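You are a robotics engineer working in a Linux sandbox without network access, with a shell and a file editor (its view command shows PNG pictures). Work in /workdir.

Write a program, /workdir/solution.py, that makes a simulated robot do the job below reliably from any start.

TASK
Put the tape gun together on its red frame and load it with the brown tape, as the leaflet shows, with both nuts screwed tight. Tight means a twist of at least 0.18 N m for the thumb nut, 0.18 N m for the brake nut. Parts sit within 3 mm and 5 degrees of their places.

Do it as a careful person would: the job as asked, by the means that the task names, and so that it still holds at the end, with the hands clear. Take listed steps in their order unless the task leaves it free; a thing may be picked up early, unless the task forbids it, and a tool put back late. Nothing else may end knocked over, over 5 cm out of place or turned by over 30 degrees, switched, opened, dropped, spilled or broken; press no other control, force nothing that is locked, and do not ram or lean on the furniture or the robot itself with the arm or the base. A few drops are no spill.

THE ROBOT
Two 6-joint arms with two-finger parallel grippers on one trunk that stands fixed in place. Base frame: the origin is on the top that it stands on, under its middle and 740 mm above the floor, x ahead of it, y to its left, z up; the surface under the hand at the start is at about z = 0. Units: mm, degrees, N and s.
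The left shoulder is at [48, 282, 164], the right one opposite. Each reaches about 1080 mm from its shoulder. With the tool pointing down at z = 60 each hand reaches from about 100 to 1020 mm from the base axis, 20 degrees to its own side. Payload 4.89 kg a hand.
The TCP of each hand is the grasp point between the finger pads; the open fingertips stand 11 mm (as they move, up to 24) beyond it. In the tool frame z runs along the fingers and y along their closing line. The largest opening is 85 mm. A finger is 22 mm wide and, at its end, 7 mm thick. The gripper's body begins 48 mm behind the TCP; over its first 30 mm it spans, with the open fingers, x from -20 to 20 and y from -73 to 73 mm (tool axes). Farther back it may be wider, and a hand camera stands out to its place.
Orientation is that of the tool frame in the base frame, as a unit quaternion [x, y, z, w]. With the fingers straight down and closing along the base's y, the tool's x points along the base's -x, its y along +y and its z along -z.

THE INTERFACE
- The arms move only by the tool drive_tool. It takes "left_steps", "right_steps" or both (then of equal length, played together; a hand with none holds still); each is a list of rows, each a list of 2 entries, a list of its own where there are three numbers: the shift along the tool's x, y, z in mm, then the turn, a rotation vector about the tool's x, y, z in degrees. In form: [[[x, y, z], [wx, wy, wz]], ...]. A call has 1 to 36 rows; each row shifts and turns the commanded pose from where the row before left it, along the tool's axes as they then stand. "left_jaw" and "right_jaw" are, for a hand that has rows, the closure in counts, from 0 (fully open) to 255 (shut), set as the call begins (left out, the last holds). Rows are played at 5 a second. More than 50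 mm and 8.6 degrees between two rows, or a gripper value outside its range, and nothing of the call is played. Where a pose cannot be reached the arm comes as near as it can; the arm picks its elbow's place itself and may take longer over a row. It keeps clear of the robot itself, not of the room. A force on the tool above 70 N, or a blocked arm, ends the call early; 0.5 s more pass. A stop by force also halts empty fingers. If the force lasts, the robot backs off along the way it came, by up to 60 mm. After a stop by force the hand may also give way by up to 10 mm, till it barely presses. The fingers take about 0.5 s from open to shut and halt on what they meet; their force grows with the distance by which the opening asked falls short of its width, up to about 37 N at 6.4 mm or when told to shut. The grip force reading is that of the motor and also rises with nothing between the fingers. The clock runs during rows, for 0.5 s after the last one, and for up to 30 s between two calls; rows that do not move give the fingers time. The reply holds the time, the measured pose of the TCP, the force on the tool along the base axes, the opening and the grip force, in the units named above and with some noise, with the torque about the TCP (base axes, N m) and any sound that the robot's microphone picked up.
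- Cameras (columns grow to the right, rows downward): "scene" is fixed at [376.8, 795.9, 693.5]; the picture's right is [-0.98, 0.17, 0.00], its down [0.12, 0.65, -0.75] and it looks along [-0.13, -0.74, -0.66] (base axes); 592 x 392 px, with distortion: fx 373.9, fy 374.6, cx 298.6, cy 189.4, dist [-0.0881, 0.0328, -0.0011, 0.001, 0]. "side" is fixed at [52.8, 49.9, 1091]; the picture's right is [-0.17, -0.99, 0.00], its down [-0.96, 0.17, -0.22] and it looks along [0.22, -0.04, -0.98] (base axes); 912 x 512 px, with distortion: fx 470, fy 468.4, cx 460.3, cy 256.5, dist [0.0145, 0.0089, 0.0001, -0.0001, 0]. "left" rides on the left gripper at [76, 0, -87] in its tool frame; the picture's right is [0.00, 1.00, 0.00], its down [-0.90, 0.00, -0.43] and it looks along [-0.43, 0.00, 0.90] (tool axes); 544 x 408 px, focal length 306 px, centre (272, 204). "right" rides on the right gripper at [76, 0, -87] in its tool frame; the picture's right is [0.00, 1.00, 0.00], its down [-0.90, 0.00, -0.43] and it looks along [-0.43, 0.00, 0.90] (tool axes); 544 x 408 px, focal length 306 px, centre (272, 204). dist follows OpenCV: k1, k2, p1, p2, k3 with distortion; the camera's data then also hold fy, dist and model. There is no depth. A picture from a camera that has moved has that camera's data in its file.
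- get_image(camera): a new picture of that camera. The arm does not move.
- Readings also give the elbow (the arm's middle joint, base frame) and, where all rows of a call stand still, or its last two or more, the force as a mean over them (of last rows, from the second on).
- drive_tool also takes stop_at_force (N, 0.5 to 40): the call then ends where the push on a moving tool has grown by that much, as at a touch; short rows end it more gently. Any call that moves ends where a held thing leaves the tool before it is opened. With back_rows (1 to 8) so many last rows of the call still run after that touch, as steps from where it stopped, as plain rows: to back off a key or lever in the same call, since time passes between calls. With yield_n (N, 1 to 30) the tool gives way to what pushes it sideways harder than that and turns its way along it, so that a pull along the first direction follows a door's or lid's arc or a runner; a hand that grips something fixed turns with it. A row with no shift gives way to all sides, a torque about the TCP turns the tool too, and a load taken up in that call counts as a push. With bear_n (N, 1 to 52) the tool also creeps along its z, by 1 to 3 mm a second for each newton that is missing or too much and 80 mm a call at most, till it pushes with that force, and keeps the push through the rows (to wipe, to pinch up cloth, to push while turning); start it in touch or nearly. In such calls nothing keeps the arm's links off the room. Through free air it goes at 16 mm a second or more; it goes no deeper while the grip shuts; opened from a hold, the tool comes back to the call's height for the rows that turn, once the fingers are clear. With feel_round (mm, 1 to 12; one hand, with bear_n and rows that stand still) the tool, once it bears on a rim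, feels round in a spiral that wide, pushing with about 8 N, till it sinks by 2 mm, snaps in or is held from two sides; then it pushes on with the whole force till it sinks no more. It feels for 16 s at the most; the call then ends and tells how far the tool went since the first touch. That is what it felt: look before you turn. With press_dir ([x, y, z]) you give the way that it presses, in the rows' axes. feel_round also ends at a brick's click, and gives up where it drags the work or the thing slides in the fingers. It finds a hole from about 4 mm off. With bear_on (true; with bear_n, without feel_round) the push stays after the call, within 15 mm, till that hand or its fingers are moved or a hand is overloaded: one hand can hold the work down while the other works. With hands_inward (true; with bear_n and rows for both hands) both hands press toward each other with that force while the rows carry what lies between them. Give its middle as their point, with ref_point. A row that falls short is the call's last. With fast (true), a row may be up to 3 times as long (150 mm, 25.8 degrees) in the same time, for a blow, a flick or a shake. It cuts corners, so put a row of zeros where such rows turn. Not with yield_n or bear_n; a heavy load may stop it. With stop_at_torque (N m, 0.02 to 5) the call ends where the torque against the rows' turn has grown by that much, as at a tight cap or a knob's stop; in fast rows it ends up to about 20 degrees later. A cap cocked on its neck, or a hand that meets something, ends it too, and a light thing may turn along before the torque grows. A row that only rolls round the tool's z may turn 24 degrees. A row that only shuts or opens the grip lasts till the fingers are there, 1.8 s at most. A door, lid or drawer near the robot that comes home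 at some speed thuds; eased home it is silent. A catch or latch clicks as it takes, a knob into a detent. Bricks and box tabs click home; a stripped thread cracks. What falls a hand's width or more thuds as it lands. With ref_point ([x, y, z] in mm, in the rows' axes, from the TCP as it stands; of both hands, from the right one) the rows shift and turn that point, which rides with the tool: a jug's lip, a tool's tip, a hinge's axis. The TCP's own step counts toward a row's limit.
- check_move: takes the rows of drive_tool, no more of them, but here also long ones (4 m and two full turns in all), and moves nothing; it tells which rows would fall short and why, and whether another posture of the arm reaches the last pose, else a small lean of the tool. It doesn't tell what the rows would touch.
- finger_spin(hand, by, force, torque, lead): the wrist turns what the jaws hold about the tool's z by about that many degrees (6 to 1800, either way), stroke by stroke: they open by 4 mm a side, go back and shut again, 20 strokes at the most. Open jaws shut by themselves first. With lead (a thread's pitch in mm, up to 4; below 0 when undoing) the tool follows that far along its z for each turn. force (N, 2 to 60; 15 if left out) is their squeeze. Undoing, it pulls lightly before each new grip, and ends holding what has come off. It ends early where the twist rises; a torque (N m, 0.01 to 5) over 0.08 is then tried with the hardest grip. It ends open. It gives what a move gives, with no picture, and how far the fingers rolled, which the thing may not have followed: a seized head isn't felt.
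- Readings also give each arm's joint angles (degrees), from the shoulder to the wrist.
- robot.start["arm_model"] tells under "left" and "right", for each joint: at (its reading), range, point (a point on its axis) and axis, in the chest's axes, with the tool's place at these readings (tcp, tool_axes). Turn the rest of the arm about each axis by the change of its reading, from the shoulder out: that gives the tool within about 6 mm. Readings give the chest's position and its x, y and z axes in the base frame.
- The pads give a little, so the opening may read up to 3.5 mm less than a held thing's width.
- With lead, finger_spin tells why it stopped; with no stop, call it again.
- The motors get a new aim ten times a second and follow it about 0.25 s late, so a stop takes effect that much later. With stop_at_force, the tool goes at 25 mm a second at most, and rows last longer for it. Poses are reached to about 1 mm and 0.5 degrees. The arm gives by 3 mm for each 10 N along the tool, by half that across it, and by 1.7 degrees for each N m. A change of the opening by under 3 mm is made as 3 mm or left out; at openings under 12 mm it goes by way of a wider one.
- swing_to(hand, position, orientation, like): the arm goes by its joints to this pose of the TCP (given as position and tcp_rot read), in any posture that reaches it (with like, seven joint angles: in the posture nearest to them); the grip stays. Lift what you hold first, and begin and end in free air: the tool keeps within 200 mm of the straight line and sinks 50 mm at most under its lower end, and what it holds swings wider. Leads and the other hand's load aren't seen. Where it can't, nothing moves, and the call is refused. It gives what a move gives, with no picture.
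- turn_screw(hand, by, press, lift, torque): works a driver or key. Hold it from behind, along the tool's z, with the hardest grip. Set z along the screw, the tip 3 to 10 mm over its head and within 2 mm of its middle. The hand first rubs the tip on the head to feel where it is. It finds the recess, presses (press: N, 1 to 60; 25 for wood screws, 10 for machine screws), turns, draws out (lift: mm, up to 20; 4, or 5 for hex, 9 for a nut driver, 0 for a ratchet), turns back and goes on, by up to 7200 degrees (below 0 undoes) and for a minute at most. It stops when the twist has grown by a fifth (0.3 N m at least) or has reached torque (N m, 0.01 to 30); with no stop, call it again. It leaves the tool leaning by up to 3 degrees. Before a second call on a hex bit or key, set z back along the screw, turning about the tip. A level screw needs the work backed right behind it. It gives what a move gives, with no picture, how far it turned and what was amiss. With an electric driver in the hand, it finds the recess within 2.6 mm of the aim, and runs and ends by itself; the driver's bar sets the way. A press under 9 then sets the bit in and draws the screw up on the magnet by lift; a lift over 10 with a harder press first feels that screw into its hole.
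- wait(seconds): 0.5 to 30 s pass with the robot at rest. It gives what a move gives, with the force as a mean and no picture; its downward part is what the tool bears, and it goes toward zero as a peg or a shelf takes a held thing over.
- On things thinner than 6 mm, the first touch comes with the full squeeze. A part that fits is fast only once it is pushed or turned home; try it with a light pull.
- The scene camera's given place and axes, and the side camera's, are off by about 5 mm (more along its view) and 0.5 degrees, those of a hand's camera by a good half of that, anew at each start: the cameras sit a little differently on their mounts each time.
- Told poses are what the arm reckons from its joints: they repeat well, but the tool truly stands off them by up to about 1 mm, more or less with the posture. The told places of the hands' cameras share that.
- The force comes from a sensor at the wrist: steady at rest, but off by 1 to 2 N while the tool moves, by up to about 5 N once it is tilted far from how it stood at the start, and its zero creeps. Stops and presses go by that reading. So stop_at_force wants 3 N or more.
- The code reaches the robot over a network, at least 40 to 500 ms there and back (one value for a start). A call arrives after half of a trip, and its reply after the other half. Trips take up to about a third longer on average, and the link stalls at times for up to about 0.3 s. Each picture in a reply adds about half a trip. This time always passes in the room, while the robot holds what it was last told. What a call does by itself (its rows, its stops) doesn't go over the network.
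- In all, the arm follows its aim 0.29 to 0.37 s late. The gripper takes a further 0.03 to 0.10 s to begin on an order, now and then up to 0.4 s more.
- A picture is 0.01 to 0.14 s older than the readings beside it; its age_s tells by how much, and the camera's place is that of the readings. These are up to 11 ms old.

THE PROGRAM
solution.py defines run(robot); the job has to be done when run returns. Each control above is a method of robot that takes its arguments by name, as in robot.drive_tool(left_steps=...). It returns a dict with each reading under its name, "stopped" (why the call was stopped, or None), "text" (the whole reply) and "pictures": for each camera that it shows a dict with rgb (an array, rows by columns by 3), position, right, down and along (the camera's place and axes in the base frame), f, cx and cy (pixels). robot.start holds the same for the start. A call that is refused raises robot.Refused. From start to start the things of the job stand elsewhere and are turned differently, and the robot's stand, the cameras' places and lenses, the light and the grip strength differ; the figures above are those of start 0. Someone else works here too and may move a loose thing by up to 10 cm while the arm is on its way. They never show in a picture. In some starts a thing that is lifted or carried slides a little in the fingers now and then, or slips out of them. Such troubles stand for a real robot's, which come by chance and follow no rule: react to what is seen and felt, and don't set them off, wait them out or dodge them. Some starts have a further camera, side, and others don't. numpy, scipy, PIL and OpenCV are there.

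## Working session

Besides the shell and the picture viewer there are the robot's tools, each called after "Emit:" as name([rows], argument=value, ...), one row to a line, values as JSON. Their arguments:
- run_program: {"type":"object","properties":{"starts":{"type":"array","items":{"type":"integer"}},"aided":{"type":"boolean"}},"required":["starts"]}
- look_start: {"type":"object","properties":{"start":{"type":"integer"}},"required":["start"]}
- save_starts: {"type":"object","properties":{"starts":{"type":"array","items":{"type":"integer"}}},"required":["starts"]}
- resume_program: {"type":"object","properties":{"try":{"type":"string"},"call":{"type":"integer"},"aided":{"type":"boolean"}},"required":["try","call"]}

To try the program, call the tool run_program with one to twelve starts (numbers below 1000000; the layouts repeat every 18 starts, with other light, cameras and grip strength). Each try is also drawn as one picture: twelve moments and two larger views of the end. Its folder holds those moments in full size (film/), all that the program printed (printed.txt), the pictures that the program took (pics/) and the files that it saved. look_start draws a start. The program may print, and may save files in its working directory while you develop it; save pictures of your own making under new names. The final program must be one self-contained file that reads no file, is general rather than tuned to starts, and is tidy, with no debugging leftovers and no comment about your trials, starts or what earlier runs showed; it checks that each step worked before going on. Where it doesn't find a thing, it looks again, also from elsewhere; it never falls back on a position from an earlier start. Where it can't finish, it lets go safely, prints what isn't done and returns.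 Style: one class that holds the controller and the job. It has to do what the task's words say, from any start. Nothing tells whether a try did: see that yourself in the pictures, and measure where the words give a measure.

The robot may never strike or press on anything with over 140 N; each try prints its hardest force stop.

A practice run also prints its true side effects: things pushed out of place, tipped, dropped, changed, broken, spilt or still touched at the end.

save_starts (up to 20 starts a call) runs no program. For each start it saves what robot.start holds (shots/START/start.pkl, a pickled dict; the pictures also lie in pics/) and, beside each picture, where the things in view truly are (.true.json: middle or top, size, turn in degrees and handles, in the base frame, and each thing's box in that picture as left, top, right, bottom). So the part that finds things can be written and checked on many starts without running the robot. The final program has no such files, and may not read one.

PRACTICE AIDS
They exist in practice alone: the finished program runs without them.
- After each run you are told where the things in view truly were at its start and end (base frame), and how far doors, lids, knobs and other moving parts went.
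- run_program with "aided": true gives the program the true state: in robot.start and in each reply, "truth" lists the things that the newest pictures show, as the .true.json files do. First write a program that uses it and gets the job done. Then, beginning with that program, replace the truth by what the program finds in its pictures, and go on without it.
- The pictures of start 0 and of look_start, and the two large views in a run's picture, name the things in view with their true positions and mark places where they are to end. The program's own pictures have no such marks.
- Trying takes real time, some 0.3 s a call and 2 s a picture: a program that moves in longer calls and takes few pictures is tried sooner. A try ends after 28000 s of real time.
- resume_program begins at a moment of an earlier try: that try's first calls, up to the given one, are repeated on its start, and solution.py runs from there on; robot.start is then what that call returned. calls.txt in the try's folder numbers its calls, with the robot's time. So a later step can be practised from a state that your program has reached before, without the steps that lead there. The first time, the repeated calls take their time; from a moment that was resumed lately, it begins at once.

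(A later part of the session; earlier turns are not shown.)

```bash
cd /workdir; cat dev/vision.py
```

```text
# ---------------------------------------------------------------- finding things by colour and outline

TINTS = {'red': (0.92, -0.1), 'blue': (-0.38, 0.43), 'brown': (0.28, -0.39), 'yellow': (0.28, -1.12),
         'green': (-0.42, -0.33), 'white': (0.05, -0.08)}
CELL = 4.0
MAP = np.dstack(np.meshgrid(np.arange(-100, 1000, CELL), np.arange(-900, 900, CELL), indexing='ij'))


def ground(view, pixels, height=0.0):
    """Where the sight lines of pixels meet a level plane."""
    camera, flat = view['camera'], (pixels - view['centre']) / view['focal']
    rays = flat @ camera[:3, :2].T + camera[:3, 2]
    return camera[:3, 3] + rays * (height - camera[2, 3]) / np.minimum(rays[..., 2:], -0.05)


def open_ground(view, things, balls, edges):
    """The pixels whose sight lines reach the table within its edges, past the things and the balls."""
    height, width = view['image'].shape[:2]
    grid = np.stack(np.meshgrid(np.arange(1.5, width, 4), np.arange(1.5, height, 4)), -1)
    points, eye = ground(view, grid.reshape(-1, 2)), view['camera'][:3, 3]
    centres = balls[:, :3] - eye
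    blocked = (unit(points - eye) @ centres.T > np.sqrt(np.maximum((centres ** 2).sum(1) - balls[:, 3] ** 2, 1))).any(1)
    for axis, sign, distance, _ in edges:
        blocked |= sign * points[:, axis] > distance - 8
    for solids, pose in things:
        blocked |= hidden(solids, carry(inverse(pose), points), carry(inverse(pose), eye), grow=2.0)
    return cv2.resize((~blocked).reshape(grid.shape[:2]).astype(np.float32), (width, height)) > 0.9


def colours(view, bench):
    """How well each pixel shows each colour, measured against the table top, which fills most of `bench`."""
    red, green, blue = np.log(cv2.GaussianBlur(view['rgb'].astype(np.float32), (0, 0), 1.0) + 4).transpose(2, 0, 1)
    look = np.dstack([(red + green + blue) / 3, red - green, blue - green])
    coarse, chosen = look[2::4, 2::4], bench[2::4, 2::4]
    coolness = coarse[..., 2] - coarse[..., 1]
    grey = chosen & (np.abs(coarse[..., 1:]).max(2) < 0.3)
    if not grey.any():
        grey = ~grey
    look -= np.median(coarse[grey & (coolness >= np.median(coolness[grey]))], 0)
    weight = (chosen & (np.abs(coarse) < (0.45, 0.045, 0.045)).all(2)).astype(np.float32)[..., None]
    local = cv2.GaussianBlur(weight * coarse, (0, 0), 7) / (cv2.GaussianBlur(weight, (0, 0), 7)[..., None] + 0.02)
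    light, tint = np.split(look - cv2.resize(local, look.shape[1::-1]), [1], 2)
    found = {name: np.clip(2 - 3 * norm(tint - shade, axis=2) / np.hypot(*shade), 0, 1).astype(np.float32)
             for name, shade in TINTS.items()}
    found['white'] *= light[..., 0] > -0.6
    found['black'] = np.clip((-0.25 - light[..., 0]) / 0.25, 0, 1) * (norm(tint, axis=2) < 0.18)
    found['any'] = np.clip(norm(look[..., 1:], axis=2) / 0.03 - 1, 0, 1)
    found['look'] = look
    return found


def from_above(view, colour, height=0.0):
    """One of a view's colours on the grid MAP at a height, and where on the grid it is seen."""
    points = np.dstack([MAP, np.full(MAP.shape[:2], height)])
    pixels = project(view, carry(inverse(view['camera']), points)).astype(np.float32)
    return [cv2.remap(layer.astype(np.float32), pixels, None, cv2.INTER_NEAREST) for layer in (view['colours'][colour], view['free'])]


def best_place(views, colour, height, regions, merge):
    """The upright pose at which weighted outlines best cover a colour at a height, merged over the views, and its score."""
    maps, seen = np.array([from_above(view, colour, height) for view in views]).transpose(1, 0, 2, 3)
    shown, best = merge(np.ma.masked_array(maps, seen == 0), axis=0).filled(0.5).astype(np.float32), []
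    for yaw in range(-180, 180, 3):
        kernel = np.zeros((141, 141), np.float32)
        for outline, weight in regions:
            corners = outline @ upright(0, 0, 0, yaw)[:2, :2].T / CELL + 70
            mask = cv2.fillConvexPoly(0 * kernel, np.round(corners[:, ::-1] * 8).astype(np.int32), 1, shift=3)
            kernel += weight * mask / mask.sum()
        scores = cv2.filter2D(shown, -1, kernel, borderType=cv2.BORDER_REPLICATE)
        best.append((float(scores.max()), *MAP.reshape(-1, 2)[scores.argmax()], yaw))
    score, x, y, yaw = max(best)
    return upright(x, y, 0, yaw), score


def table_edge(views, axis, sign, beyond):
    """How far the table reaches along sign * axis, past `beyond`, and whether a wall stands there rather than green floor."""
    looks, seen = (np.moveaxis(np.array(layers), 1 + axis, 0)[::sign] for layers in zip(*(from_above(view, 'look') for view in views)))
    places, both = sign * np.moveaxis(MAP[..., axis], axis, 0)[::sign, 0], (seen[3:] * seen[:-3])[..., None]
    steps = (np.clip((looks[3:] - looks[:-3]) * (1, 4, 4), -0.3, 0.3) * both).sum((1, 2)) / (both.sum((1, 2)) + 60)
    edge = np.argmax(norm(steps, axis=1) * (places[:-3] > beyond))
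    outside = looks[edge + 6:edge + 25][seen[edge + 6:edge + 25] > 0]
    return places[edge], len(outside) == 0 or np.percentile(outside[:, 1], 25) > -0.006


def silhouette(view, shape, pose, margin=7):
    """The window of the picture round a shape, the mask of its coloured parts in it and their whole area (px)."""
    seen_at = inverse(view['camera']) @ pose
    local = [carry(seen_at, solid['corners']) for solid in shape['solids']]
    outlines = [np.clip(project(view, corners), -3000, 3000) for corners in local]
    points, size = np.concatenate(outlines), view['image'].shape[1::-1]
    low = np.clip(points.min(0) - margin, 0, size).astype(int)
    high = np.clip(points.max(0) + margin, low, size).astype(int)
    mask = np.zeros((high - low)[::-1], np.uint8)
    for k in np.argsort([-norm(corners.mean(0)) for corners in local]) if mask.size else ():
        hull = cv2.convexHull(np.round((outlines[k] - low) * 8).astype(np.int32))
        cv2.fillConvexPoly(mask, hull, int('bare' not in shape['solids'][k]), shift=3)
    framed = ((points >= 0) & (points < size)).all(1).mean()
    return (slice(low[1], high[1]), slice(low[0], high[0])), mask, max(mask.sum(), 1) / max(framed, 0.05)


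def contrast(view, shape, pose, colour):
    """How much more a shape's silhouette shows its colour than its surround does, and the share of it in sight."""
    window, mask, area = silhouette(view, shape, pose)
    inside = (mask > 0) & view['free'][window]
    if inside.sum() < 20:
        return 0.0, 0.0
    around = (cv2.dilate(mask, np.ones((13, 13))) > cv2.dilate(mask, np.ones((3, 3)))) & view['free'][window]
    shown = view['colours'][colour][window]
    return float(shown[inside].mean() - shown[around].sum() / max(around.sum(), 1)), float(inside.sum() / area)


def blobs(view, colour):
    """The middle and area (px) of each patch of a colour."""
    mask = ((view['colours'][colour] > 0.5) & view['free']).astype(np.uint8)
    mask = cv2.morphologyEx(cv2.morphologyEx(mask, cv2.MORPH_CLOSE, np.ones((3, 3))), cv2.MORPH_OPEN, np.ones((3, 3)))
    _, _, stats, middles = cv2.connectedComponentsWithStats(mask)
    return [(middle, area) for middle, area in zip(middles[1:], stats[1:, 4]) if area > 40]


def cover_blob(view, shape, attitude, middle, area):
    """The pose with this attitude at which the shape's visible silhouette is centred on a blob, if their sizes agree."""
    centre = carry(attitude, shape['centre'])
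    target = ground(view, middle, centre[2])
    pose = rigid(target - centre) @ attitude
    for _ in range(3):
        window, mask, _ = silhouette(view, shape, pose)
        rows, columns = np.nonzero(mask & view['free'][window])
        if not 0.25 * area < len(rows) < 4 * area:
            return None
        shift = target - ground(view, np.array([columns.mean() + window[1].start, rows.mean() + window[0].start]), centre[2])
        pose = rigid(shift) @ pose
        if norm(shift) < 3:
            break
    return pose


def edge_maps(rgb):
    """How well each pixel shows a sharp edge, for eight directions of its normal; soft shadows count for little."""
    light = np.log(rgb.astype(np.float32) + 10)
    fine, coarse = ([cv2.Sobel(cv2.GaussianBlur(light, (0, 0), blur), -1, *order, scale=1 / 8) for order in ((1, 0), (0, 1))]
                    for blur in (0.8, 2.5))
    slopes = np.array([[np.abs(x * cos + y * sin).mean(2) for x, y in (fine, coarse)]
                       for cos, sin in circle(1, corners=16)[:8].astype(np.float32)])
    sharp = slopes[:, 0] - slopes[:, 1] - 0.5 * np.roll(slopes[:, 0], 4, 0)
    return np.array([cv2.GaussianBlur(cv2.dilate(np.clip(layer / 0.035, 0, 1), np.ones((3, 3))), (0, 0), 0.8) for layer in sharp])


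def edge_scores(view, shape, pose, shifts, covers=()):
    """How well a shape's edges lie on the picture's when shifted by each of the shifts (px), and how many points tell."""
    seen_at = inverse(view['camera']) @ pose
    index = visible_edges(shape, seen_at, view, covers)
    pixels = project(view, carry(seen_at, shape['points'][index]))
    tangents = project(view, carry(seen_at, shape['points'][index] + shape['along'][index])) - pixels
    direction = np.round(np.arctan2(tangents[:, 1], tangents[:, 0]) * 8 / np.pi + 4).astype(int) % 8
    columns, rows = np.clip(np.round(pixels + shifts[:, None]), 0, np.array(view['free'].shape[::-1]) - 1).astype(int).T
    weight = norm(tangents, axis=1) * view['free'][rows, columns].T
    return (view['edges'][direction[:, None], rows, columns].T * weight).sum(1) / (weight.sum(1) + 8), weight.sum(1)


def slide_onto_edges(view, shape, pose, reach):
    """The pose, moved over the table by up to `reach` px, at which a shape best lies on the picture's edges, and its score."""
    shifts = np.dstack(np.meshgrid(*[np.linspace(-reach, reach, 17)] * 2)).reshape(-1, 2)
    scores, lengths = edge_scores(view, shape, pose, shifts)
    scores = scores * np.sqrt(lengths / (lengths.max() + 1e-9))
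    centre = carry(pose, shape['centre'])
    pixel = project(view, carry(inverse(view['camera']), centre))
    return rigid(ground(view, pixel + shifts[scores.argmax()], centre[2]) - centre) @ pose, scores.max()


def slides(view, shape, pose, covers):
    """Poses to which a held shape may have slid between the pads, those that lie best on the picture's edges first."""
    camera, rows, found = view['camera'], np.arange(-44, 45, 2), []
    centre = carry(inverse(camera) @ pose, shape['centre'])
    for depth, pitch in itertools.product(range(-9, 16, 3), range(-35, 36, 5)):
        guess = rigid(centre + depth * unit(centre), (pitch, 0, 0)) @ rigid(-centre) @ inverse(camera) @ pose
        scores = edge_scores(view, shape, camera @ guess, np.c_[0 * rows, rows], covers)[0] - 0.002 * (abs(pitch) + abs(depth))
        swing = np.arctan(centre[1] / centre[2]) - np.arctan(centre[1] / centre[2] + rows[scores.argmax()] / view['focal'])
        found.append((scores.max(), camera @ rigid(turn=(np.degrees(swing), 0, 0)) @ guess))
    return [pose for _, pose in sorted(found, key=lambda item: -item[0])]


def fit(scenes, spread, reaches):
    """Parameters, near zero by `spread`, at which scenes(parameters) best lies on its pictures' edges, and the share matched.

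    A scene is a view, a shape, its pose in the camera's frame and the things that may cover it."""
    spread = np.asarray(spread, float)
    values, matched = np.zeros(len(spread)), 0.0
    for reach in reaches:
        sightings = []
        for view, shape, pose, covers in scenes(values):
            index = visible_edges(shape, pose, view, covers)
            if len(index) < 4:
                sightings.append((index[:0], np.zeros((0, 2)), np.zeros(0), np.zeros(0)))
                continue
            points = shape['points'][index]
            pixels = project(view, carry(pose, points))
            tangents = unit(project(view, carry(pose, points + 0.1 * shape['along'][index])) - pixels)
            normals, shift, strength = find_edges(view, pixels, tangents, reach)
            sightings.append((index, normals, (pixels * normals).sum(1) + shift, np.clip((strength - 0.02) / 0.12, 0, 1)))

        def misses(at):
            return np.concatenate([(project(view, carry(pose, shape['points'][index])) * normals).sum(1) - edge
                                   for (view, shape, pose, _), (index, normals, edge, _) in zip(scenes(at), sightings)])

        trust, miss = np.concatenate([sighting[3] for sighting in sightings]), misses(values)
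        if len(miss) < 12:
            return values, 0.0
        slopes = np.stack([(misses(values + 0.01 * axis) - miss) / 0.01 for axis in np.eye(len(values))], 1)
        step = 0 * values
        for _ in range(8):
            weight = trust / (1 + (4 * (miss + slopes @ step) / reach) ** 2) ** 2 / 0.27
            step = -np.linalg.solve(slopes.T @ (slopes * weight[:, None]) + np.diag(spread ** -2),
                                    slopes.T @ (weight * miss) + values / spread ** 2)
        values = values + step
        matched = float(np.mean((np.abs(miss + slopes @ step) < 0.7) & (trust > 0.1)))
    return values, matched
```

```bash
cd /workdir; sed -n 1,420p dev/job.py
```

```text
# ---------------------------------------------------------------- the job

HOME = np.array([0.0, 330.0, 450.0, 0.0, 0.0, 0.0])
PARKS = [np.array([heading, reach, height, 0.0, 0.0, 0.0]) for reach, height in ((330, 450), (200, 680), (380, 620))
         for heading in range(-90, 91, 15)]
# Stances from which the left hand's camera takes in the table; the right hand's are their mirror images.
OUTLOOKS = np.array([[(-3, 337, 450, 3, 0, 0), (-2, 376, 450, 2, 25, 0), (-31, 477, 450, 31, 15, 0), (-50, 330, 450, 50, 25, 0)],
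                     [(-10, 350, 400, -50, 20, 0), (-20, 400, 400, 90, 10, 0), (-50, 450, 420, -20, 25, 0), (-10, 380, 400, -110, 10, 0)]], float)
CARRY_HEIGHT, LOAD_MARGIN, RELEASE, FOUND, TWIST, ATTEMPTS = 66.0, 16.0, 9.0, 0.85, 0.25, 16
# How far a fit may move a thing, along and about x, y and z.
ON_TABLE, ANYHOW, ON_PIN = (8, 8, 0.06, 0.01, 0.01, 12), (6, 6, 5, 8, 8, 10), (1, 1, 3, 1.5, 1.5, 4)
AS_GRASPED, SLID = (0.4, 0.4, 0.2, 0.3, 0.15, 0.5), (2, 0.4, 2, 0.4, 1.5, 0.5)

Load = namedtuple('Load', 'name pose width')
Plan = namedtuple('Plan', 'cost hand grasp width opening place')


class TapeGunJob:
    """Finds the parts with the hand cameras and stacks them on the frame, one hand at a time."""

    def __init__(self, robot):
        self.robot, self.reply = robot, robot.start
        self.base = {hand: np.array(robot.start['arm_model'][hand]['point'][0][:2], float) for hand in SIDE}
        self.aim = {hand: self.tool(hand) for hand in SIDE}
        self.mount = dict.fromkeys(SIDE, CAMERA_MOUNT)
        self.places = {}        # poses of the things that stand somewhere known
        self.lost = {}          # for parts that went missing, where they last were
        self.edges = []         # the table's edges: axis, sign, distance and whether a wall stands there
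        self.load = {}          # for a hand that holds a part: its name, its pose in the tool's frame and its width
        self.barred = []        # hands and tool poses that proved of no use
        self.done = []
        self.random = np.random.default_rng(0)

    # ------------------------------------------------------------ driving

    def tool(self, hand):
        pose = rigid(self.reply[hand + '_position'])
        pose[:3, :3] = Rotation.from_quat(self.reply[hand + '_tcp_rot']).as_matrix()
        return pose

    def opening(self, hand):
        return self.reply[hand + '_grip_width']

    def rows(self, hand, poses):
        steps = [inverse(before) @ after for before, after in zip([self.aim[hand], *poses], poses)]
        return {hand + '_steps': [[step[:3, 3].tolist(), turn_of(step).tolist()] for step in steps]}

    def reachable(self, hand, poses):
        chosen = np.unique(np.linspace(0, len(poses) - 1, 36).round().astype(int))
        return 'every row is in reach' in self.robot.check_move(**self.rows(hand, [poses[k] for k in chosen]))['text']

    def drive(self, hand, poses, **options):
        """Drives through poses and tells whether the hand came to the last one."""
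        poses = [*poses, poses[-1]]
        for chunk in np.array_split(poses, -(-len(poses) // 36)):
            self.reply = self.robot.drive_tool(**self.rows(hand, list(chunk)), **options)
            miss, (distance, angle) = inverse(chunk[-1]) @ self.tool(hand), apart(chunk[-1], self.tool(hand))
            share = 1.0 if self.reply['stopped'] or distance > 1.2 or angle > 0.7 else 0.3
            self.aim[hand] = chunk[-1] @ rigid(share * miss[:3, 3], share * turn_of(miss))
            if hand in self.load and self.opening(hand) < self.load[hand].width / 2:
                self.lost[self.load.pop(hand).name] = self.tool(hand)[:3, 3]
                raise RuntimeError('a part slipped out of the fingers')
            if self.reply['stopped'] or distance > 6:
                return False
        return True

    def move(self, hand, pose, step=20):
        """Goes straight through free air to a pose."""
        for _ in range(2):
            if not self.drive(hand, straight(self.aim[hand], pose, step)):
                raise RuntimeError('the hand was held up')
            if apart(self.tool(hand), pose)[0] < 1.2:
                break

    def lower(self, hand, pose, force=8):
        """Goes slowly toward a pose until the hand feels a touch, and tells how far above the pose it ended."""
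        for _ in range(2):
            arrived = self.drive(hand, straight(self.aim[hand], pose, 3, gently=False), stop_at_force=force)
            short = self.tool(hand)[2, 3] - pose[2, 3]
            if not arrived or short < 2:
                break
        return short

    def jaws(self, hand, opening):
        counts = np.interp(opening, (0, 10.5, 21.3, 31.3, 42.4, 64.5, 85.3), (255, 224, 192, 160, 128, 64, 0))
        self.drive(hand, [self.aim[hand]] * 5, **{hand + '_jaw': int(round(counts))})

    # ------------------------------------------------------------ keeping clear

    def bulk(self, hand, poses, opening, loaded=False):
        """The arm's links, the room in its joints and balls that fill the arm and, if so asked, its load."""
        links, room = skeleton(self.base[hand], SIDE[hand], poses)
        balls = hand_balls(opening)
        if loaded and hand in self.load:
            points = carry(self.load[hand].pose, SHAPES[self.load[hand].name]['points'][::5])
            balls = np.concatenate([balls, np.c_[points, np.full(len(points), LOAD_MARGIN)]])
        return links, room, arm_balls(links, poses, balls)

    def room(self, hand, links, room, balls):
        """What the arm has to spare, at each pose, toward itself, the robot's fixed parts, the walls and the leaflet."""
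        foot = np.r_[self.base[OTHER[hand]], 0, self.base[OTHER[hand]], SHOULDER_Z, 66]
        spare = [3 * room, capsule_gaps(balls[:, 27:], links[:, :3]).min((1, 2)) - 30,
                 capsule_gaps(balls, MAST[None]).min((1, 2)) - 10, capsule_gaps(balls, foot[None, None]).min((1, 2)) - 22,
                 (balls[:, :FIRST_HAND_BALL, 2] - balls[:, :FIRST_HAND_BALL, 3]).min(1) - 20]
        spare += [(distance - sign * balls[..., axis] - balls[..., 3]).min(1) - 22 for axis, sign, distance, wall in self.edges if wall]
        if 'leaflet' in self.places:
            spare.append(2 * (shape_gaps(SHAPES['leaflet'], self.places['leaflet'], balls).min(1) - 14))
        return np.min(spare, 0)

    def gaps(self, balls, ignore=()):
        """The gap from each set of balls to the things on the table."""
        return np.min([np.full(len(balls), 40.0)] + [shape_gaps(SHAPES[name], pose, balls).min(1)
                                                     for name, pose in self.places.items() if name not in ignore], 0)

    def gap_between_arms(self, hand, balls, other_pose):
        other = OTHER[hand]
        return capsule_gaps(balls, arm_capsules(self.base[other], SIDE[other], other_pose)[None]).min((1, 2))

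    def above(self, hand, pose):
        """A tool pose, raised until the hand and its load are above whatever stands near them."""
        balls = self.bulk(hand, pose[None], self.opening(hand), loaded=True)[2][0, FIRST_HAND_BALL:]
        tops = [heights(SHAPES[name], place)[1] + 14 for name, place in self.places.items()
                if name != 'leaflet' and shape_gaps(SHAPES[name], place, balls).min() < 20]
        return raised(pose, max(max([CARRY_HEIGHT, *tops]) - (balls[:, 2] - balls[:, 3]).min(), 0))

    def rise(self, hand):
        pose = self.above(hand, self.aim[hand])
        if pose[2, 3] > self.aim[hand][2, 3] + 2:
            self.move(hand, pose, 14)

    def ways(self, start, goal):
        """Corner stances of ways between two stances, the plainest first."""
        def at(stance, height):
            return np.r_[stance[:2], height, stance[3:]]

        top = max(start[2], goal[2])
        yield [start, goal]
        for height in (top, top + 25, top + 60, top + 130, max(top, 450)):
            yield [start, at(start, height), at(goal, height), goal]
        for spread in np.linspace(0.2, 2, 160):
            via = (start + goal) / 2 + spread * self.random.normal(0, (20, 90, 0, 30, 8, 0))
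            via[2] = top + spread * self.random.uniform(-50, 150)
            yield [start, at(start, max(start[2], via[2]) if self.random.random() < 0.5 else start[2]), via,
                   at(goal, max(goal[2], via[2]) if self.random.random() < 0.5 else goal[2]), goal]

    def travel(self, hand, pose):
        """Takes a hand to a pose by a way that keeps clear of everything known."""
        base, side, refusals = self.base[hand], SIDE[hand], 0
        for corners in self.ways(stance_of(base, side, self.aim[hand]), stance_of(base, side, pose)):
            poses = stance_path(base, side, corners, 28 if hand in self.load else 40)
            links, room, balls = self.bulk(hand, poses, self.opening(hand), loaded=True)
            spare = np.min([self.room(hand, links, room, balls), 3 * (self.gaps(balls[:, FIRST_WRIST_BALL:]) - 12),
                            self.gap_between_arms(hand, balls, self.tool(OTHER[hand])) - 24,
                            3 * ((balls[..., 2] - balls[..., 3]).min(1) - CARRY_HEIGHT + 6)], 0)
            gone = np.r_[0, norm(np.diff(poses[:, :3, 3], axis=0), axis=1).cumsum()]
            wanted = np.minimum(0, np.minimum(spare[0] + gone / 3, spare[-1] + (gone[-1] - gone) / 3) - 3)
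            if (spare < wanted).any():
                continue
            if self.reachable(hand, poses):
                if not self.drive(hand, list(poses)):
                    raise RuntimeError('the arm was held up on its way')
                if apart(self.tool(hand), pose)[0] > 1.2:
                    self.move(hand, pose)
                return
            refusals += 1
            if refusals > 8:
                break
        self.barred.append((hand, pose))
        raise RuntimeError('there is no clear way')

    def parks(self, hand, poses):
        """Poses at which the other hand leaves this one room at the poses, the best first."""
        other, present = OTHER[hand], self.tool(OTHER[hand])
        spots = tool_poses(self.base[other], SIDE[other], PARKS)
        spots = [*spots[self.room(other, *self.bulk(other, spots, 85)) > 5], *[present] * int(present[2, 3] > 400)]
        balls = self.bulk(hand, np.array(poses), 60)[2]
        gaps = [self.gap_between_arms(hand, balls, spot).min() for spot in spots]
        worth = [min(gap, 70) - apart(present, spot)[0] / 40 for gap, spot in zip(gaps, spots)]
        return [spots[k] for k in np.argsort(worth)[::-1] if gaps[k] > 26]

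    def make_room(self, hand, poses):
        other = OTHER[hand]
        for spot in self.parks(hand, poses)[:4]:
            with suppress(RuntimeError):
                return self.travel(other, spot) if apart(self.tool(other), spot)[0] > 5 else None
        raise RuntimeError('the other arm cannot make room')

    # ------------------------------------------------------------ seeing

    def look(self, hand):
        self.reply = self.robot.wait(seconds=0.5)
        picture = self.robot.get_image(camera=hand)['pictures'][hand]
        tool = self.tool(hand)
        told = Rotation.from_matrix(np.array([picture['right'], picture['down'], picture['along']]).T)
        tool[:3, :3] = told.as_matrix() @ CAMERA_MOUNT[:3, :3].T
        view = {'rgb': picture['rgb'], 'image': cv2.GaussianBlur(picture['rgb'].astype(np.float32), (0, 0), 0.6) / 50,
                'focal': picture['f'], 'centre': np.array([picture['cx'], picture['cy']]) - 0.5,
                'edges': edge_maps(picture['rgb']), 'hand': hand, 'tool': tool, 'fingers': finger_solids(self.opening(hand))}
        own, other = (arm_capsules(self.base[side], SIDE[side], self.tool(side)) for side in (hand, OTHER[hand]))
        feet = [(*base, 0, 78) for base in self.base.values()]
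        view['robot'] = np.r_[capsule_balls(np.r_[own[:6], other, MAST]), feet] + (0, 0, 0, 6)
        return self.read(view)

    def read(self, view):
        """Adds to a view its camera's pose, the pixels that show the table's top or things on it, and their colours."""
        view['camera'] = view['tool'] @ self.mount[view['hand']]
        things = [(view['fingers'], view['tool'])]
        things += [(SHAPES['leaflet']['solids'], self.places['leaflet'])] if 'leaflet' in self.places else []
        view['free'] = open_ground(view, things, view['robot'], self.edges)
        view['colours'] = colours(view, view['free'])
        return view

    def covers(self, view, name):
        """The things that may hide a thing in a view, as solids and poses in the camera's frame."""
        seen = inverse(view['camera'])
        things = {other: pose for other, pose in self.places.items() if other not in (name, 'board', 'rest', 'leaflet')}
        things.update((load.name, view['tool'] @ load.pose) for load in self.load.values() if load.name != name)
        return [(view['fingers'], seen @ view['tool'])] + [(SHAPES[other]['solids'], seen @ pose) for other, pose in things.items()]

    def unmasked(self, view, name):
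        """A view less the pixels that other known things of a part's colour take up."""
        free = view['free'].copy()
        for other, pose in self.places.items():
            if other != name and COLOURS.get(other) == COLOURS[name]:
                window, mask, _ = silhouette(view, SHAPES[other], pose)
                free[window] &= cv2.dilate(mask, np.ones((5, 5))) == 0 if mask.size else True
        return {**view, 'free': free}

    def refine(self, name, views, pose, spread, reaches=(6, 4, 3, 2, 1.5), axes=np.eye(4)):
        """A thing's pose fitted to its edges in the views, and the share of them that matches."""
        pivot = axes.copy()
        pivot[:3, 3] = carry(pose, SHAPES[name]['centre'])
        sights = [(view, inverse(view['camera']), self.covers(view, name)) for view in views]

        def moved(values):
            return pivot @ rigid(values[:3], values[3:]) @ inverse(pivot) @ pose

        def scenes(values):
            return [(view, SHAPES[name], seen @ moved(values), covers) for view, seen, covers in sights]

        values, matched = fit(scenes, spread, reaches)
        return moved(values), matched

    def score(self, name, views, pose):
        """How well the views show a part at a pose, by its colour and by its edges: about 1.7 at best."""
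        shape, total, weight = SHAPES[name], 0.0, 0.1
        for view in views:
            colour, share = contrast(view, shape, pose, COLOURS[name])
            if share:
                total += share * (colour + edge_scores(view, shape, pose, np.zeros((1, 2)))[0][0])
                weight += share
        return float(total / weight)

    def best_fit(self, name, views, guesses, spread):
        poses = [self.refine(name, views, pose, spread)[0] for pose in guesses]
        return max(((pose, self.score(name, views, pose)) for pose in poses), key=lambda item: item[1], default=(None, 0.0))

    def footing(self, name, pose):
        """How far a part at a pose is above whatever is under it or, if negative, sunk into it."""
        points = carry(pose, SHAPES[name]['points'][::2])
        gap = min(self.gaps(np.c_[points, np.zeros(len(points))][None], (name,))[0], points[:, 2].min())
        return min(gap, 0) if name == 'cheek bar' and abs(gap - 12) < 1 else gap

    def guesses(self, name, view, ups):
        """Rough poses at which a part, with one of the directions pointing up, would explain a patch of its colour."""
        shape, part = SHAPES[name], PARTS[name]
        for (middle, area), up, height in itertools.product(blobs(view, part.colour), ups, (0, 12, 16, 68)):
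            rest = raised(resting(name, up), height)
            point = ground(view, middle, carry(rest, shape['centre'])[2])
            held_up = height == 0 or (name, height) == ('cheek bar', 12) or self.gaps(np.array([[[*point[:2], height, 0]]]), (name,))[0] < 8
            on_table = all(sign * point[axis] < distance for axis, sign, distance, _ in self.edges)
            if held_up and on_table and self.gaps(np.r_[point, 0][None, None], (name,))[0] > 1:
                turns = range(0, part.repeat if abs(up[2]) == 1 else 360, 15)
                poses = [cover_blob(view, shape, upright(0, 0, 0, turn) @ rest, middle, area) for turn in turns]
                slid = [slide_onto_edges(view, shape, pose, 16) for pose in poses if pose is not None]
                yield from (pose for pose, _ in sorted(slid, key=lambda item: -item[1])[:4])

    def find(self, name, views, ranks=3, spreads=(ON_TABLE,), known=()):
        """The likeliest pose of a loose part in the views and its score; plain poses and known ones are favoured."""
        shape, views = SHAPES[name], [self.unmasked(view, name) for view in views]
        ups = [up for ups in PARTS[name].rests[:ranks] for up in ups]
        guesses = sorted((pose for view in views for pose in self.guesses(name, view, ups)), key=lambda pose: -self.score(name, views, pose))
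        found = []
        for k, guess in enumerate([*known, *distinct(shape, guesses, 3 + 2 * len(ups), 6)]):
            for spread in spreads:
                pose, matched = self.refine(name, views, guess, spread)
                score = self.score(name, views, pose) - min(0.06 * max(abs(self.footing(name, pose)) - 2, 0), 0.3)
                favour = 0.1 * (k < len(known)) + 0.08 * (spread == ON_TABLE) + 0.04 * (tilt_of(pose) < 1)
                found.append((score + 0.5 * matched + favour, pose, score))
        return max(found, key=lambda item: item[0], default=(0, None, 0))[1:]

    def viewpoints(self, hand, point, distance):
        """Clear tool poses from which a hand's camera shows a point, in the order of their roll."""
        behind = rigid((distance * 0.225 - 76, 0, 87 - distance * 0.975))
        poses = np.array([upright(*point, yaw) @ POINTING_DOWN @ rigid(turn=(0, pitch, 0)) @ behind
                          for yaw in range(-180, 180, 20) for pitch in (0, 22, -15)])
        links, room, balls = self.bulk(hand, poses, 85)
        poses = poses[(self.room(hand, links, room, balls) > 15) & (self.gaps(balls[:, FIRST_WRIST_BALL:]) > 20)]
        return sorted(poses, key=lambda pose: stance_of(self.base[hand], SIDE[hand], pose)[3])

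    def views_from(self, hand, poses):
        """Views from those of the poses that a hand can get to."""
        views = []
        for pose in poses:
            with suppress(RuntimeError):
                self.make_room(hand, [pose])
                self.travel(hand, pose)
                if self.opening(hand) < 80:
                    self.jaws(hand, 85)
                views.append(self.look(hand))
        return views

    def views_of(self, point, distance, shares):
        """Views of a point from the sides that lie at these shares of the way round it."""
        hand, poses = max(((hand, self.viewpoints(hand, point, distance)) for hand in SIDE), key=lambda item: len(item[1]))
        return self.views_from(hand, [poses[int(share * len(poses))] for share in shares if poses])

    def outlooks(self, stances):
        """Views of the table with both hands."""
        views = []
        for hand, side in SIDE.items():
            poses = tool_poses(self.base[hand], side, stances * (side, 1, 1, side, 1, side))
            views += self.views_from(hand, poses[self.room(hand, *self.bulk(hand, poses, 85)) > 0])
        return views

    # ------------------------------------------------------------ knowing where things are

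    def survey(self):
        for hand in SIDE:
            self.travel(hand, tool_poses(self.base[hand], SIDE[hand], HOME)[0])
        views = []
        for stances in OUTLOOKS:
            views += self.outlooks(stances)
            frame, score = best_place(views, 'red', 16, [(PLATE, 1), (BOARD, -1)], np.ma.mean)
            if score > 0.35:
                break
        else:
            raise RuntimeError('the red frame is nowhere to be seen')
        leaflet, score = best_place(views, 'any', 0, LEAFLET_FRONT, np.ma.min)
        if score > 0.55:
            self.places['leaflet'] = leaflet
        views = [self.read(view) for view in views]
        self.edges = [(axis, sign, *table_edge(views, axis, sign, sign * frame[axis, 3] + 150))
                      for axis, sign in ((0, 1), (1, 1), (1, -1))] + [(0, -1, 50, False)]
        self.places['frame'] = self.places['board'] = self.refine('frame', views, frame, ON_TABLE, (8, 6, 4, 3, 2))[0]
        for hand in reversed(SIDE):
            self.calibrate(hand, [view for view in views if view['hand'] == hand])
        views = [self.read(view) for view in views]
        for name in sorted(PARTS, key=lambda name: -SHAPES[name]['radius']):
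            pose, score = self.find(name, views, ranks=1)
            if score > FOUND:
                self.note(name, pose)
            else:
                self.lost[name] = None

    def calibrate(self, hand, far_views):
        """Finds how a hand's camera sits on its mount, from views of the bare frame from several sides."""
        frame = self.places['frame']
        poses = self.viewpoints(hand, carry(frame, (-10, 30, 45)), 240)
        views = far_views + self.views_from(hand, [poses[round(share * (len(poses) - 1))] for share in np.linspace(0, 1, 5) if poses])

        def scenes(values):
            mount, place = CAMERA_MOUNT @ rigid(values[:3], values[3:6]), frame @ upright(*values[6:10])
            return [(view, FRAME, inverse(rigid(sway) @ view['tool'] @ mount) @ place, [(view['fingers'], inverse(mount))])
                    for view, sway in zip(views, values[10:].reshape(-1, 3))]

        spread = [3, 3, 4, 0.4, 0.4, 0.4, 5, 5, 0.1, 2] + [0.3] * 3 * len(views)
        values, matched = fit(scenes, spread, (10, 8, 6, 4, 3, 2, 1.5, 1.5))
        if matched < 0.4:
            raise RuntimeError(f'the {hand} camera does not show the frame well enough')
        self.mount[hand] = CAMERA_MOUNT @ rigid(values[:3], values[3:6])
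        self.places['frame'] = self.places['board'] = frame @ upright(*values[6:10])

    def seat(self, name):
        return self.places['frame'] @ rigid(PARTS[name].seat)

    def is_on_pin(self, name):
        local, part = inverse(self.seat(name)) @ self.places[name], PARTS[name]
        return norm(local[:2, 3]) < 4 and tilt_of(local) < 12 and -6 < local[2, 3] < part.pin - part.seat[2]

    def loose(self):
        return [name for name in PARTS if name in self.places and name not in self.done and not self.is_on_pin(name)]

    def note(self, name, pose):
        self.places[name] = pose
        self.lost.pop(name, None)
        if name == 'cheek bar' and 'rest' not in self.places and abs(pose[2, 3] - 12) < 1:
            self.places['rest'] = raised(pose, -12)

    def lose(self, name):
        self.lost[name] = carry(self.places.pop(name), SHAPES[name]['centre'])

    def follow_frame(self, view):
        """Brings the frame and what is on it up to date, as the hand that took the view has them."""
        frame, matched = self.refine('frame', [view], self.places['frame'], (0.5, 0.5, 0.005, 0.001, 0.001, 0.3), (4, 3, 2, 1.5))
        if matched > 0.3:
            shift = frame @ inverse(self.places['frame'])
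            self.places.update({name: shift @ self.places[name] for name in ('frame', *self.done)})

    def sight(self, name, view):
        """Finds a loose part in a close view, where it was or wherever it is now, and tells whether it shows."""
        known, centre = self.places[name], carry(self.places[name], SHAPES[name]['centre'])
        pose, score = self.find(name, [view], known=[known, upright(*centre, 180) @ rigid(-centre) @ known])
        if score > FOUND:
            self.note(name, nearest_twin(name, pose, known))
        else:
            self.lose(name)
        return score > FOUND

    def review(self, view, but=None):
        """Checks on the loose parts that a view ought to show well."""
        for name in self.loose():
            shape, pose, clean = SHAPES[name], self.places[name], self.unmasked(view, name)
            seen_at = inverse(view['camera']) @ pose
            shown, whole = (len(visible_edges(shape, seen_at, view, covers)) for covers in (self.covers(view, name), ()))
            if name != but and norm(seen_at[:3, 3]) < 420 and shown > 0.7 * whole and contrast(clean, shape, pose, COLOURS[name])[1] > 0.6:
                if self.score(name, [clean], pose) < FOUND:
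                    self.sight(name, view)
```

```bash
cd /workdir; sed -n 421,830p dev/job.py
```

```text
    def find_on_pin(self, name, views):
        """The likeliest pose of a part on its pin in the views, and its score."""
        part = PARTS[name]
        guesses = [raised(self.seat(name), height) @ upright(0, 0, 0, turn) for height in range(0, part.pin - part.seat[2] - 3, 4)
                   for turn in (range(0, 90, 10) if part.repeat == 90 else (0,))]
        return self.best_fit(name, views, sorted(guesses, key=lambda pose: -self.score(name, views, pose))[:3], ON_PIN)

    def study(self, name, pose):
        """Looks closely, from three sides, at where a lost part seems to be, and notes how it lies."""
        self.places[name] = pose
        views = self.views_of(carry(pose, SHAPES[name]['centre']), 230, (0.25, 0.5, 0.75))
        del self.places[name]
        pose, score = self.find(name, views, spreads=(ON_TABLE, ANYHOW))
        if score > FOUND:
            self.note(name, pose)

    def searches(self):
        """Sets of views in which to look for lost parts: first where they last were, then all over the table."""
        for point in [point for point in self.lost.values() if point is not None]:
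            yield self.views_of((*point[:2], 20), 340, (0.3, 0.7))
        for stances in OUTLOOKS:
            yield self.outlooks(stances)

    def search(self, due):
        """Looks for all lost parts; the one that is due next may have dropped onto its pin."""
        for views in self.searches():
            for view in views:
                self.review(view)
            for name in list(self.lost):
                pose, score = self.find(name, views)
                threaded, threaded_score = self.find_on_pin(name, views) if name == due else (None, 0)
                if threaded_score > max(score, FOUND):
                    self.note(name, threaded)
                elif score > 0.7 * FOUND:
                    self.study(name, pose)
            if not self.lost:
                return
        self.lost.clear()

    # ------------------------------------------------------------ choosing a grasp

    def station_costs(self, hand, poses, openings, name, solid):
        """How awkward it is to come straight down to each tool pose and to work the jaws on a part there; infinite if it cannot be done.

        The open hand must clear the part itself only if that is `solid`."""
        lines = np.array([raised(pose, height) for pose in poses for height in (0, 14, 32, 100)])
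        links, room, balls = self.bulk(hand, lines, openings[0])
        shut = self.bulk(hand, lines, openings[1])[2][:, FIRST_WRIST_BALL:]
        gaps = np.min([self.gaps(balls[:, FIRST_WRIST_BALL:], () if solid else (name,)), self.gaps(shut, (name,)),
                       12 * (shut[..., 2] - shut[..., 3]).min(1)], 0).reshape(-1, 4).min(1)
        spare = self.room(hand, links, room, balls).reshape(-1, 4).min(1)
        rolls = np.array([stance_of(self.base[hand], SIDE[hand], pose)[3] for pose in poses])
        barred = [any(other == hand and norm((pose - spot)[:2, 3]) < 25 and apart(pose, spot)[1] < 20
                      for other, spot in self.barred) for pose in poses]
        costs = 3 * np.maximum(10 - gaps, 0) + 0.6 * np.maximum(35 - spare, 0) + 0.05 * np.abs(rolls)
        return np.where((spare < 0) | (gaps < 0.5) | barred, np.inf, costs)

    def holds(self, name, grasp, flip, pitch, place):
        """The twins of a part as it lies and the grasps on them from which the hand can stand it at a place and rise from it."""
        holds = [(twin, grasp_pose(name, grasp, flip, pitch, self.places[name] @ twin, place)) for twin in twins(name)]
        holds = [(twin, pose) for twin, pose in holds if pose is not None and abs(pitch) <= grasp.pitch]
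        if holds:
            balls = hand_balls(grasp.width + RELEASE)
            rising = np.array([np.c_[carry(raised(place @ holds[0][1], height), balls[:, :3]), balls[:, 3]] for height in range(0, 90, 10)])
            return holds if shape_gaps(SHAPES[name], place, rising).min() > 0.5 else []
        return []

    def plans(self, name, places, pitches):
        """Ways to take a part and stand it at one of the places, which differ only in their turn; the cheapest first."""
        plans = []
        for (order, grasp), flip, pitch in itertools.product(enumerate(PARTS[name].grasps), (1, -1), pitches):
            holds, costs_there = self.holds(name, grasp, flip, pitch, places[0]), {}
            for hand, margin in itertools.product(SIDE if holds else (), (22, 11)):
                opening = min(grasp.width + margin, 85)
                picks = [self.places[name] @ twin @ pose for twin, pose in holds]
                here = self.station_costs(hand, picks, (opening, grasp.width), name, solid=True)
                for k in np.argsort(here)[:min(3, np.isfinite(here).sum())]:
                    twin, pose = holds[k]
                    key = hand, *np.round(pose[:3, 3])
                    if key not in costs_there:
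                        costs_there[key] = self.station_costs(hand, places @ pose, (grasp.width + RELEASE, grasp.width), name, solid=False)
                    slant = max(abs(pitch), 180 - tilt_of(picks[k]))
                    holes_hidden = name == 'pistol grip' and flip < 0
                    cost = here[k] + costs_there[key].min() + 0.6 * slant + 1.8 * (22 - margin) + 30 * order + 25 * holes_hidden
                    plans.append(Plan(cost, hand, twin @ pose, grasp.width, opening, places[costs_there[key].argmin()] @ inverse(twin)))
        return sorted((plan for plan in plans if np.isfinite(plan.cost)), key=lambda plan: plan.cost)

    def seats(self, name):
        return self.seat(name) @ np.array([upright(0, 0, 0, turn) for turn in range(0, 360, PARTS[name].repeat)])

    def free_spots(self, name, near, up):
        """For a few spots on the table with much room all round, the poses at which a part can rest there with a direction up."""
        spots = np.array([(x, y, 10, SHAPES[name]['radius']) for x in range(160, 560, 40) for y in range(-320, 321, 40)], float)
        clear = np.min([norm(spots[:, :2] - base, axis=1) - 290 for base in self.base.values()] +
                       [distance - sign * spots[:, axis] - 130 for axis, sign, distance, _ in self.edges], 0) > 0
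        gaps = np.min([self.gaps(spots[:, None], (name,))] +
                      [shape_gaps(SHAPES[other], raised(self.seat(other), -PARTS[other].seat[2]), spots) for other in PARTS], 0)
        order = np.argsort(norm(spots[:, :2] - near[:2], axis=1) - 10 * gaps)
        chosen = distinct(SHAPES[name], [rigid((*spots[k, :2], 0)) for k in order if clear[k] and gaps[k] > 5], 4, 70)
        return [spot @ np.array([upright(0, 0, 0, turn) for turn in range(0, 360, 15)]) @ resting(name, up) for spot in chosen]

    def stations(self, name, plan):
        return [raised(pose @ plan.grasp, height) for pose in (self.places[name], plan.place) for height in (0, 110)]

    def goals(self, name, aside):
        """Where to take a part and with what pitches of the hand: to its seat, else nearer to upright, else to a handier spot."""
        if not aside:
            yield self.seats(name), (0,)
            yield self.seats(name), (-12, 12, -24, 24)
        rank, present_up = nearest_rest(name, self.places[name])
        for up in [*itertools.chain(*PARTS[name].rests[:rank]), present_up]:
            for pitches in ((0,), (-15, 15, -30, 30, -45, 45, -60, 60)):
                for places in self.free_spots(name, self.places[name][:3, 3], up):
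                    yield places, pitches

    def choose(self, name, aside=False):
        for places, pitches in self.goals(name, aside):
            for plan in self.plans(name, places, pitches)[:20]:
                if self.parks(plan.hand, self.stations(name, plan)):
                    return plan
        return None

    @contextmanager
    def supposing(self, places):
        known, self.places = self.places, places
        try:
            yield
        finally:
            self.places = known

    def obstacle(self, name):
        """A loose part that has to be set aside because it keeps the hands from this one, or this one would touch it or shut it in."""
        seat, others = self.seat(name), [other for other in self.loose() if other != name]
        for other in others:
            points = carry(self.places[other], SHAPES[other]['points'])
            gap = shape_gaps(SHAPES[name], seat, np.c_[points[:, :2], np.tile((seat[2, 3] + 2, 0), (len(points), 1))]).min()
            if gap < 22 and points[:, 2].max() > seat[2, 3] - 5:
                return other
            if gap < 40:
                with self.supposing({**self.places, name: seat}):
                    plans = self.plans(other, self.seats(other), (0,))
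                if (not plans or plans[0].cost > 50) and self.choose(other, aside=True):
                    return other
        if not self.choose(name):
            for other in sorted(others, key=lambda other: apart(self.places[other], self.places[name])[0])[:3]:
                with self.supposing({thing: pose for thing, pose in self.places.items() if thing != other}):
                    if self.choose(name):
                        return other
        return None

    # ------------------------------------------------------------ moving a part

    def approach(self, name, aside):
        """Brings a hand over a part and sees that it is still there; returns the plan for it."""
        for _ in range(4):
            plan, known = self.choose(name, aside), self.places[name]
            if not plan:
                self.barred.clear()
                self.lose(name)
                raise RuntimeError(f'no hand can get at the {name}')
            hand, pose = plan.hand, known @ plan.grasp
            self.make_room(hand, self.stations(name, plan))
            if self.opening(hand) < 80:
                self.jaws(hand, 85)
            self.travel(hand, raised(self.above(hand, pose), 24))
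            view, before = self.look(hand), dict(self.places)
            if not self.sight(name, view):
                raise RuntimeError(f'the {name} is not where it was')
            self.review(view, but=name)
            if all(shift_of(SHAPES[other], self.places[other], before[other]) < 5 for other in self.loose()):
                return plan
        raise RuntimeError(f'the {name} does not stay in one place')

    def pick_up(self, name, plan):
        hand, pose = plan.hand, self.places[name] @ plan.grasp
        over = raised(pose, self.aim[hand][2, 3] - pose[2, 3])
        if not self.reachable(hand, [over, *straight(over, pose, 20)]):
            self.barred.append((hand, pose))
            raise RuntimeError(f'the hand cannot go down to the {name}')
        self.jaws(hand, plan.opening)
        self.move(hand, over)
        if self.lower(hand, pose) > 2.5:
            self.barred.append((hand, pose))
            raise RuntimeError(f'the fingers met something on the way down to the {name}')
        self.jaws(hand, 0)
        if abs(self.opening(hand) - plan.width) > 4:
            self.jaws(hand, self.opening(hand) + RELEASE)
            self.barred.append((hand, pose))
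            raise RuntimeError(f'the fingers did not close on the {name} as they should')
        held = inverse(self.tool(hand)) @ self.places.pop(name)
        held[1, 3] = inverse(plan.grasp)[1, 3]
        self.load[hand] = Load(name, held, self.opening(hand))
        self.rise(hand)
        self.check_load(hand, self.look(hand), inverse(plan.grasp))

    def check_load(self, hand, view, wanted):
        """Measures how a part sits in the fingers, and objects if that is far from what is wanted."""
        name, held, _ = load = self.load[hand]
        shape, tool, close = SHAPES[name], view['tool'], {**view, 'free': np.ones_like(view['free'])}
        covers = self.covers(view, name)[:1]
        guesses = [tool @ held, tool @ wanted, *distinct(shape, slides(close, shape, tool @ held, covers), 4, 3)]
        fits = [self.refine(name, [view], tool @ held, AS_GRASPED, (3, 2, 1.5), tool)]
        fits += [self.refine(name, [view], guess, SLID, (4, 3, 2, 1.5), tool) for guess in guesses]
        worth = [matched + edge_scores(close, shape, pose, np.zeros((1, 2)), covers)[0][0] for pose, matched in fits]
        best = np.argmax([value - 0.1 * (k > 0) - 0.01 * shift_of(shape, fits[k][0], tool @ held) for k, value in enumerate(worth)])
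        if worth[best] < 0.75:
            raise RuntimeError(f'the {name} does not show where it should be in the fingers')
        held = nearest_twin(name, inverse(tool) @ fits[best][0], held)
        self.load[hand] = load._replace(pose=held)
        if norm(carry(held - wanted, shape['centre'])) > 10 or apart(held, wanted)[1] > 10:
            raise RuntimeError(f'the {name} has slid too far in the fingers')

    def let_go(self, hand):
        self.move(hand, raised(self.tool(hand), 0.8))
        name, held, _ = self.load.pop(hand)
        self.places[name] = self.tool(hand) @ held
        self.jaws(hand, self.opening(hand) + RELEASE)
        self.rise(hand)

    def put_down(self, hand, choices):
        """Stands a hand's load on the table, at the handiest place of the first set that has one."""
        name, held, width = self.load[hand]
        for places in choices:
            poses = places @ inverse(held)
            costs = self.station_costs(hand, poses, (width + RELEASE, width), name, solid=False)
            costs += [0.1 * apart(pose, self.tool(hand))[1] for pose in poses]
            pose = poses[costs.argmin()]
            if np.isfinite(costs.min()) and self.parks(hand, [pose, self.above(hand, pose)]):
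                self.make_room(hand, [pose, self.above(hand, pose)])
                self.travel(hand, self.above(hand, pose))
                self.lower(hand, raised(pose, -4), force=6)
                return self.let_go(hand)
        raise RuntimeError(f'there is no room to put the {name} down')

    def put_on_pin(self, name, plan):
        """Threads a held part onto its pin as far as it goes, lets go of it and tells how far above its seat that was."""
        hand, part, wanted = plan.hand, PARTS[name], inverse(plan.grasp)
        travel, local = part.pin - part.seat[2], inverse(self.seat(name)) @ plan.place

        def target():
            return self.seat(name) @ local @ inverse(self.load[hand].pose)

        def aim():
            view = self.look(hand)
            self.check_load(hand, view, wanted)
            self.follow_frame(view)

        self.travel(hand, self.above(hand, target()))
        for nudge in ((0, 0), (0, 0), (1.6, 0), (-1.6, 0)):
            aim()
            over = raised(target(), travel + 8) @ rigid((*nudge, 0))
            self.move(hand, raised(over, self.aim[hand][2, 3] - over[2, 3]))
            self.move(hand, over)
            short = self.lower(hand, raised(over, -travel - 9.5)) - 1.5
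            if short < 9.6:
                break
            if short < travel - 10:
                aim()
                height = (inverse(self.seat(name)) @ self.tool(hand) @ self.load[hand].pose)[2, 3]
                if height < travel - 16:
                    break
            self.move(hand, raised(over, 4))
        else:
            raise RuntimeError(f'the {name} does not go onto its pin')
        self.let_go(hand)
        return short

    def inspect(self, name, hand):
        """Looks at a part that was let go on its pin, and tells how far above its seat it shows."""
        self.jaws(hand, 85)
        view = self.look(hand)
        self.follow_frame(view)
        pose, score = self.find_on_pin(name, [view])
        if score < 0.8 * FOUND:
            self.lose(name)
            raise RuntimeError(f'the {name} does not show on its pin')
        self.places[name] = pose
        return (inverse(self.seat(name)) @ pose)[2, 3]

    def transfer(self, name, aside):
        """Takes a part to its pin or to a better place on the table, and tells whether it is home."""
        plan = self.approach(name, aside)
        self.pick_up(name, plan)
        if norm((plan.place - self.seat(name))[:2, 3]) > 5:
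            self.put_down(plan.hand, [plan.place[None]])
            return False
        felt = self.put_on_pin(name, plan)
        return self.inspect(name, plan.hand) < 3.5 and abs(felt) < 2 and not PARTS[name].lead

    # ------------------------------------------------------------ seating a part

    def hover(self, name, grasp, opening):
        """Brings the handier hand over a part on its pin; returns it and its pose for a grasp on that part at the seat."""
        choices = []
        for hand, flip in itertools.product(SIDE, (1, -1)):
            poses = self.seats(name) @ grasp_pose(name, grasp, flip, 0, np.eye(4), np.eye(4))
            costs = self.station_costs(hand, poses, (opening, grasp.width), name, solid=False)
            choices += [(cost + 0.1 * sum(apart(pose, self.tool(hand))), hand, pose) for cost, pose in zip(costs, poses)]
        cost, hand, pose = min(choices, key=lambda choice: choice[0])
        if not np.isfinite(cost):
            self.barred.clear()
            raise RuntimeError(f'no hand can get at the {name} on its pin')
        local = inverse(self.seat(name)) @ pose
        self.make_room(hand, [pose, raised(pose, 110)])
        self.travel(hand, self.above(hand, pose))
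        self.follow_frame(self.look(hand))
        self.jaws(hand, opening)
        pose = self.seat(name) @ local
        self.move(hand, self.above(hand, pose))
        return hand, pose

    def press(self, name):
        """Presses a part down its pin with the fingertips and checks that it is at its seat's height."""
        (x, opening), top = PARTS[name].press, heights(SHAPES[name], np.eye(4))[1]
        hand, pose = self.hover(name, Grasp((x, 0, top), Y, opening, 0), opening)
        height = self.lower(hand, raised(pose, -8), force=15) - 8
        self.rise(hand)
        if height < -3:
            self.lose(name)
            raise RuntimeError(f'the {name} is not on its pin')
        self.places[name] = raised(self.seat(name), height) @ turn_toward(self.seat(name), self.places[name])
        if height > 2.5:
            raise RuntimeError(f'the {name} stays {height:.0f} mm above its seat')

    def screw_down(self, name):
        """Turns a nut that sits on its stud until it is tight."""
        part = PARTS[name]
        grasp, height = part.grasps[0]._replace(depth=2.7), (inverse(self.seat(name)) @ self.places[name])[2, 3]
        hand, pose = self.hover(name, grasp, grasp.width + 12)
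        if self.lower(hand, raised(pose, np.clip(height, 0, 7))) > 3:
            raise RuntimeError(f'the fingers met something on the way down to the {name}')
        for _ in range(4):
            self.reply = self.robot.finger_spin(hand=hand, by=1800, force=15, torque=TWIST, lead=part.lead)
            self.aim[hand], reason = self.tool(hand), self.reply['stopped']
            if reason:
                break
        self.rise(hand)
        if 'torque asked for' not in (reason or ''):
            self.inspect(name, hand)
            raise RuntimeError(f'the {name} does not tighten')

    # ------------------------------------------------------------ the whole

    def free_hands(self):
        """Lifts both hands clear and stands on the table what they still hold."""
        for hand in SIDE:
            self.rise(hand)
        for hand, (name, held, _) in list(self.load.items()):
            pose = self.tool(hand) @ held
            self.put_down(hand, self.free_spots(name, pose[:3, 3], nearest_rest(name, pose)[1]))

    def advance(self, name):
        """Takes the next step toward fitting a part, and tells whether it is fitted."""
        self.free_hands()
        if name not in self.places:
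            self.lost.setdefault(name, None)
        if self.lost:
            self.search(name)
        if name not in self.places:
            raise RuntimeError(f'the {name} is nowhere to be seen')
        if not self.is_on_pin(name):
            obstacle = self.obstacle(name)
            return self.transfer(obstacle or name, aside=bool(obstacle))
        if PARTS[name].lead:
            self.screw_down(name)
        self.press(name)
        return True

    def install(self, name):
        for _ in range(ATTEMPTS):
            try:
                if self.advance(name):
                    self.places[name] = self.seat(name) @ turn_toward(self.seat(name), self.places[name])
                    self.done.append(name)
                    self.barred.clear()
                    return
            except (RuntimeError, self.robot.Refused) as setback:
                print(f'Fitting the {name}: {setback}.')
        raise RuntimeError(f'the {name} could not be fitted')

    def withdraw(self):
        for _ in range(3):
            with suppress(RuntimeError, self.robot.Refused):
                self.free_hands()
                for hand in sorted(SIDE, key=lambda hand: self.tool(hand)[2, 3]):
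                    if self.tool(hand)[2, 3] < 300:
                        self.travel(hand, tool_poses(self.base[hand], SIDE[hand], HOME)[0])
                return

    def run(self):
        try:
            self.survey()
            for name in PARTS:
                self.install(name)
        except (RuntimeError, self.robot.Refused) as trouble:
            print(f'Stopped: {trouble}. Not fitted: {", ".join(name for name in PARTS if name not in self.done)}.')
        self.withdraw()


def run(robot):
    TapeGunJob(robot).run()
```

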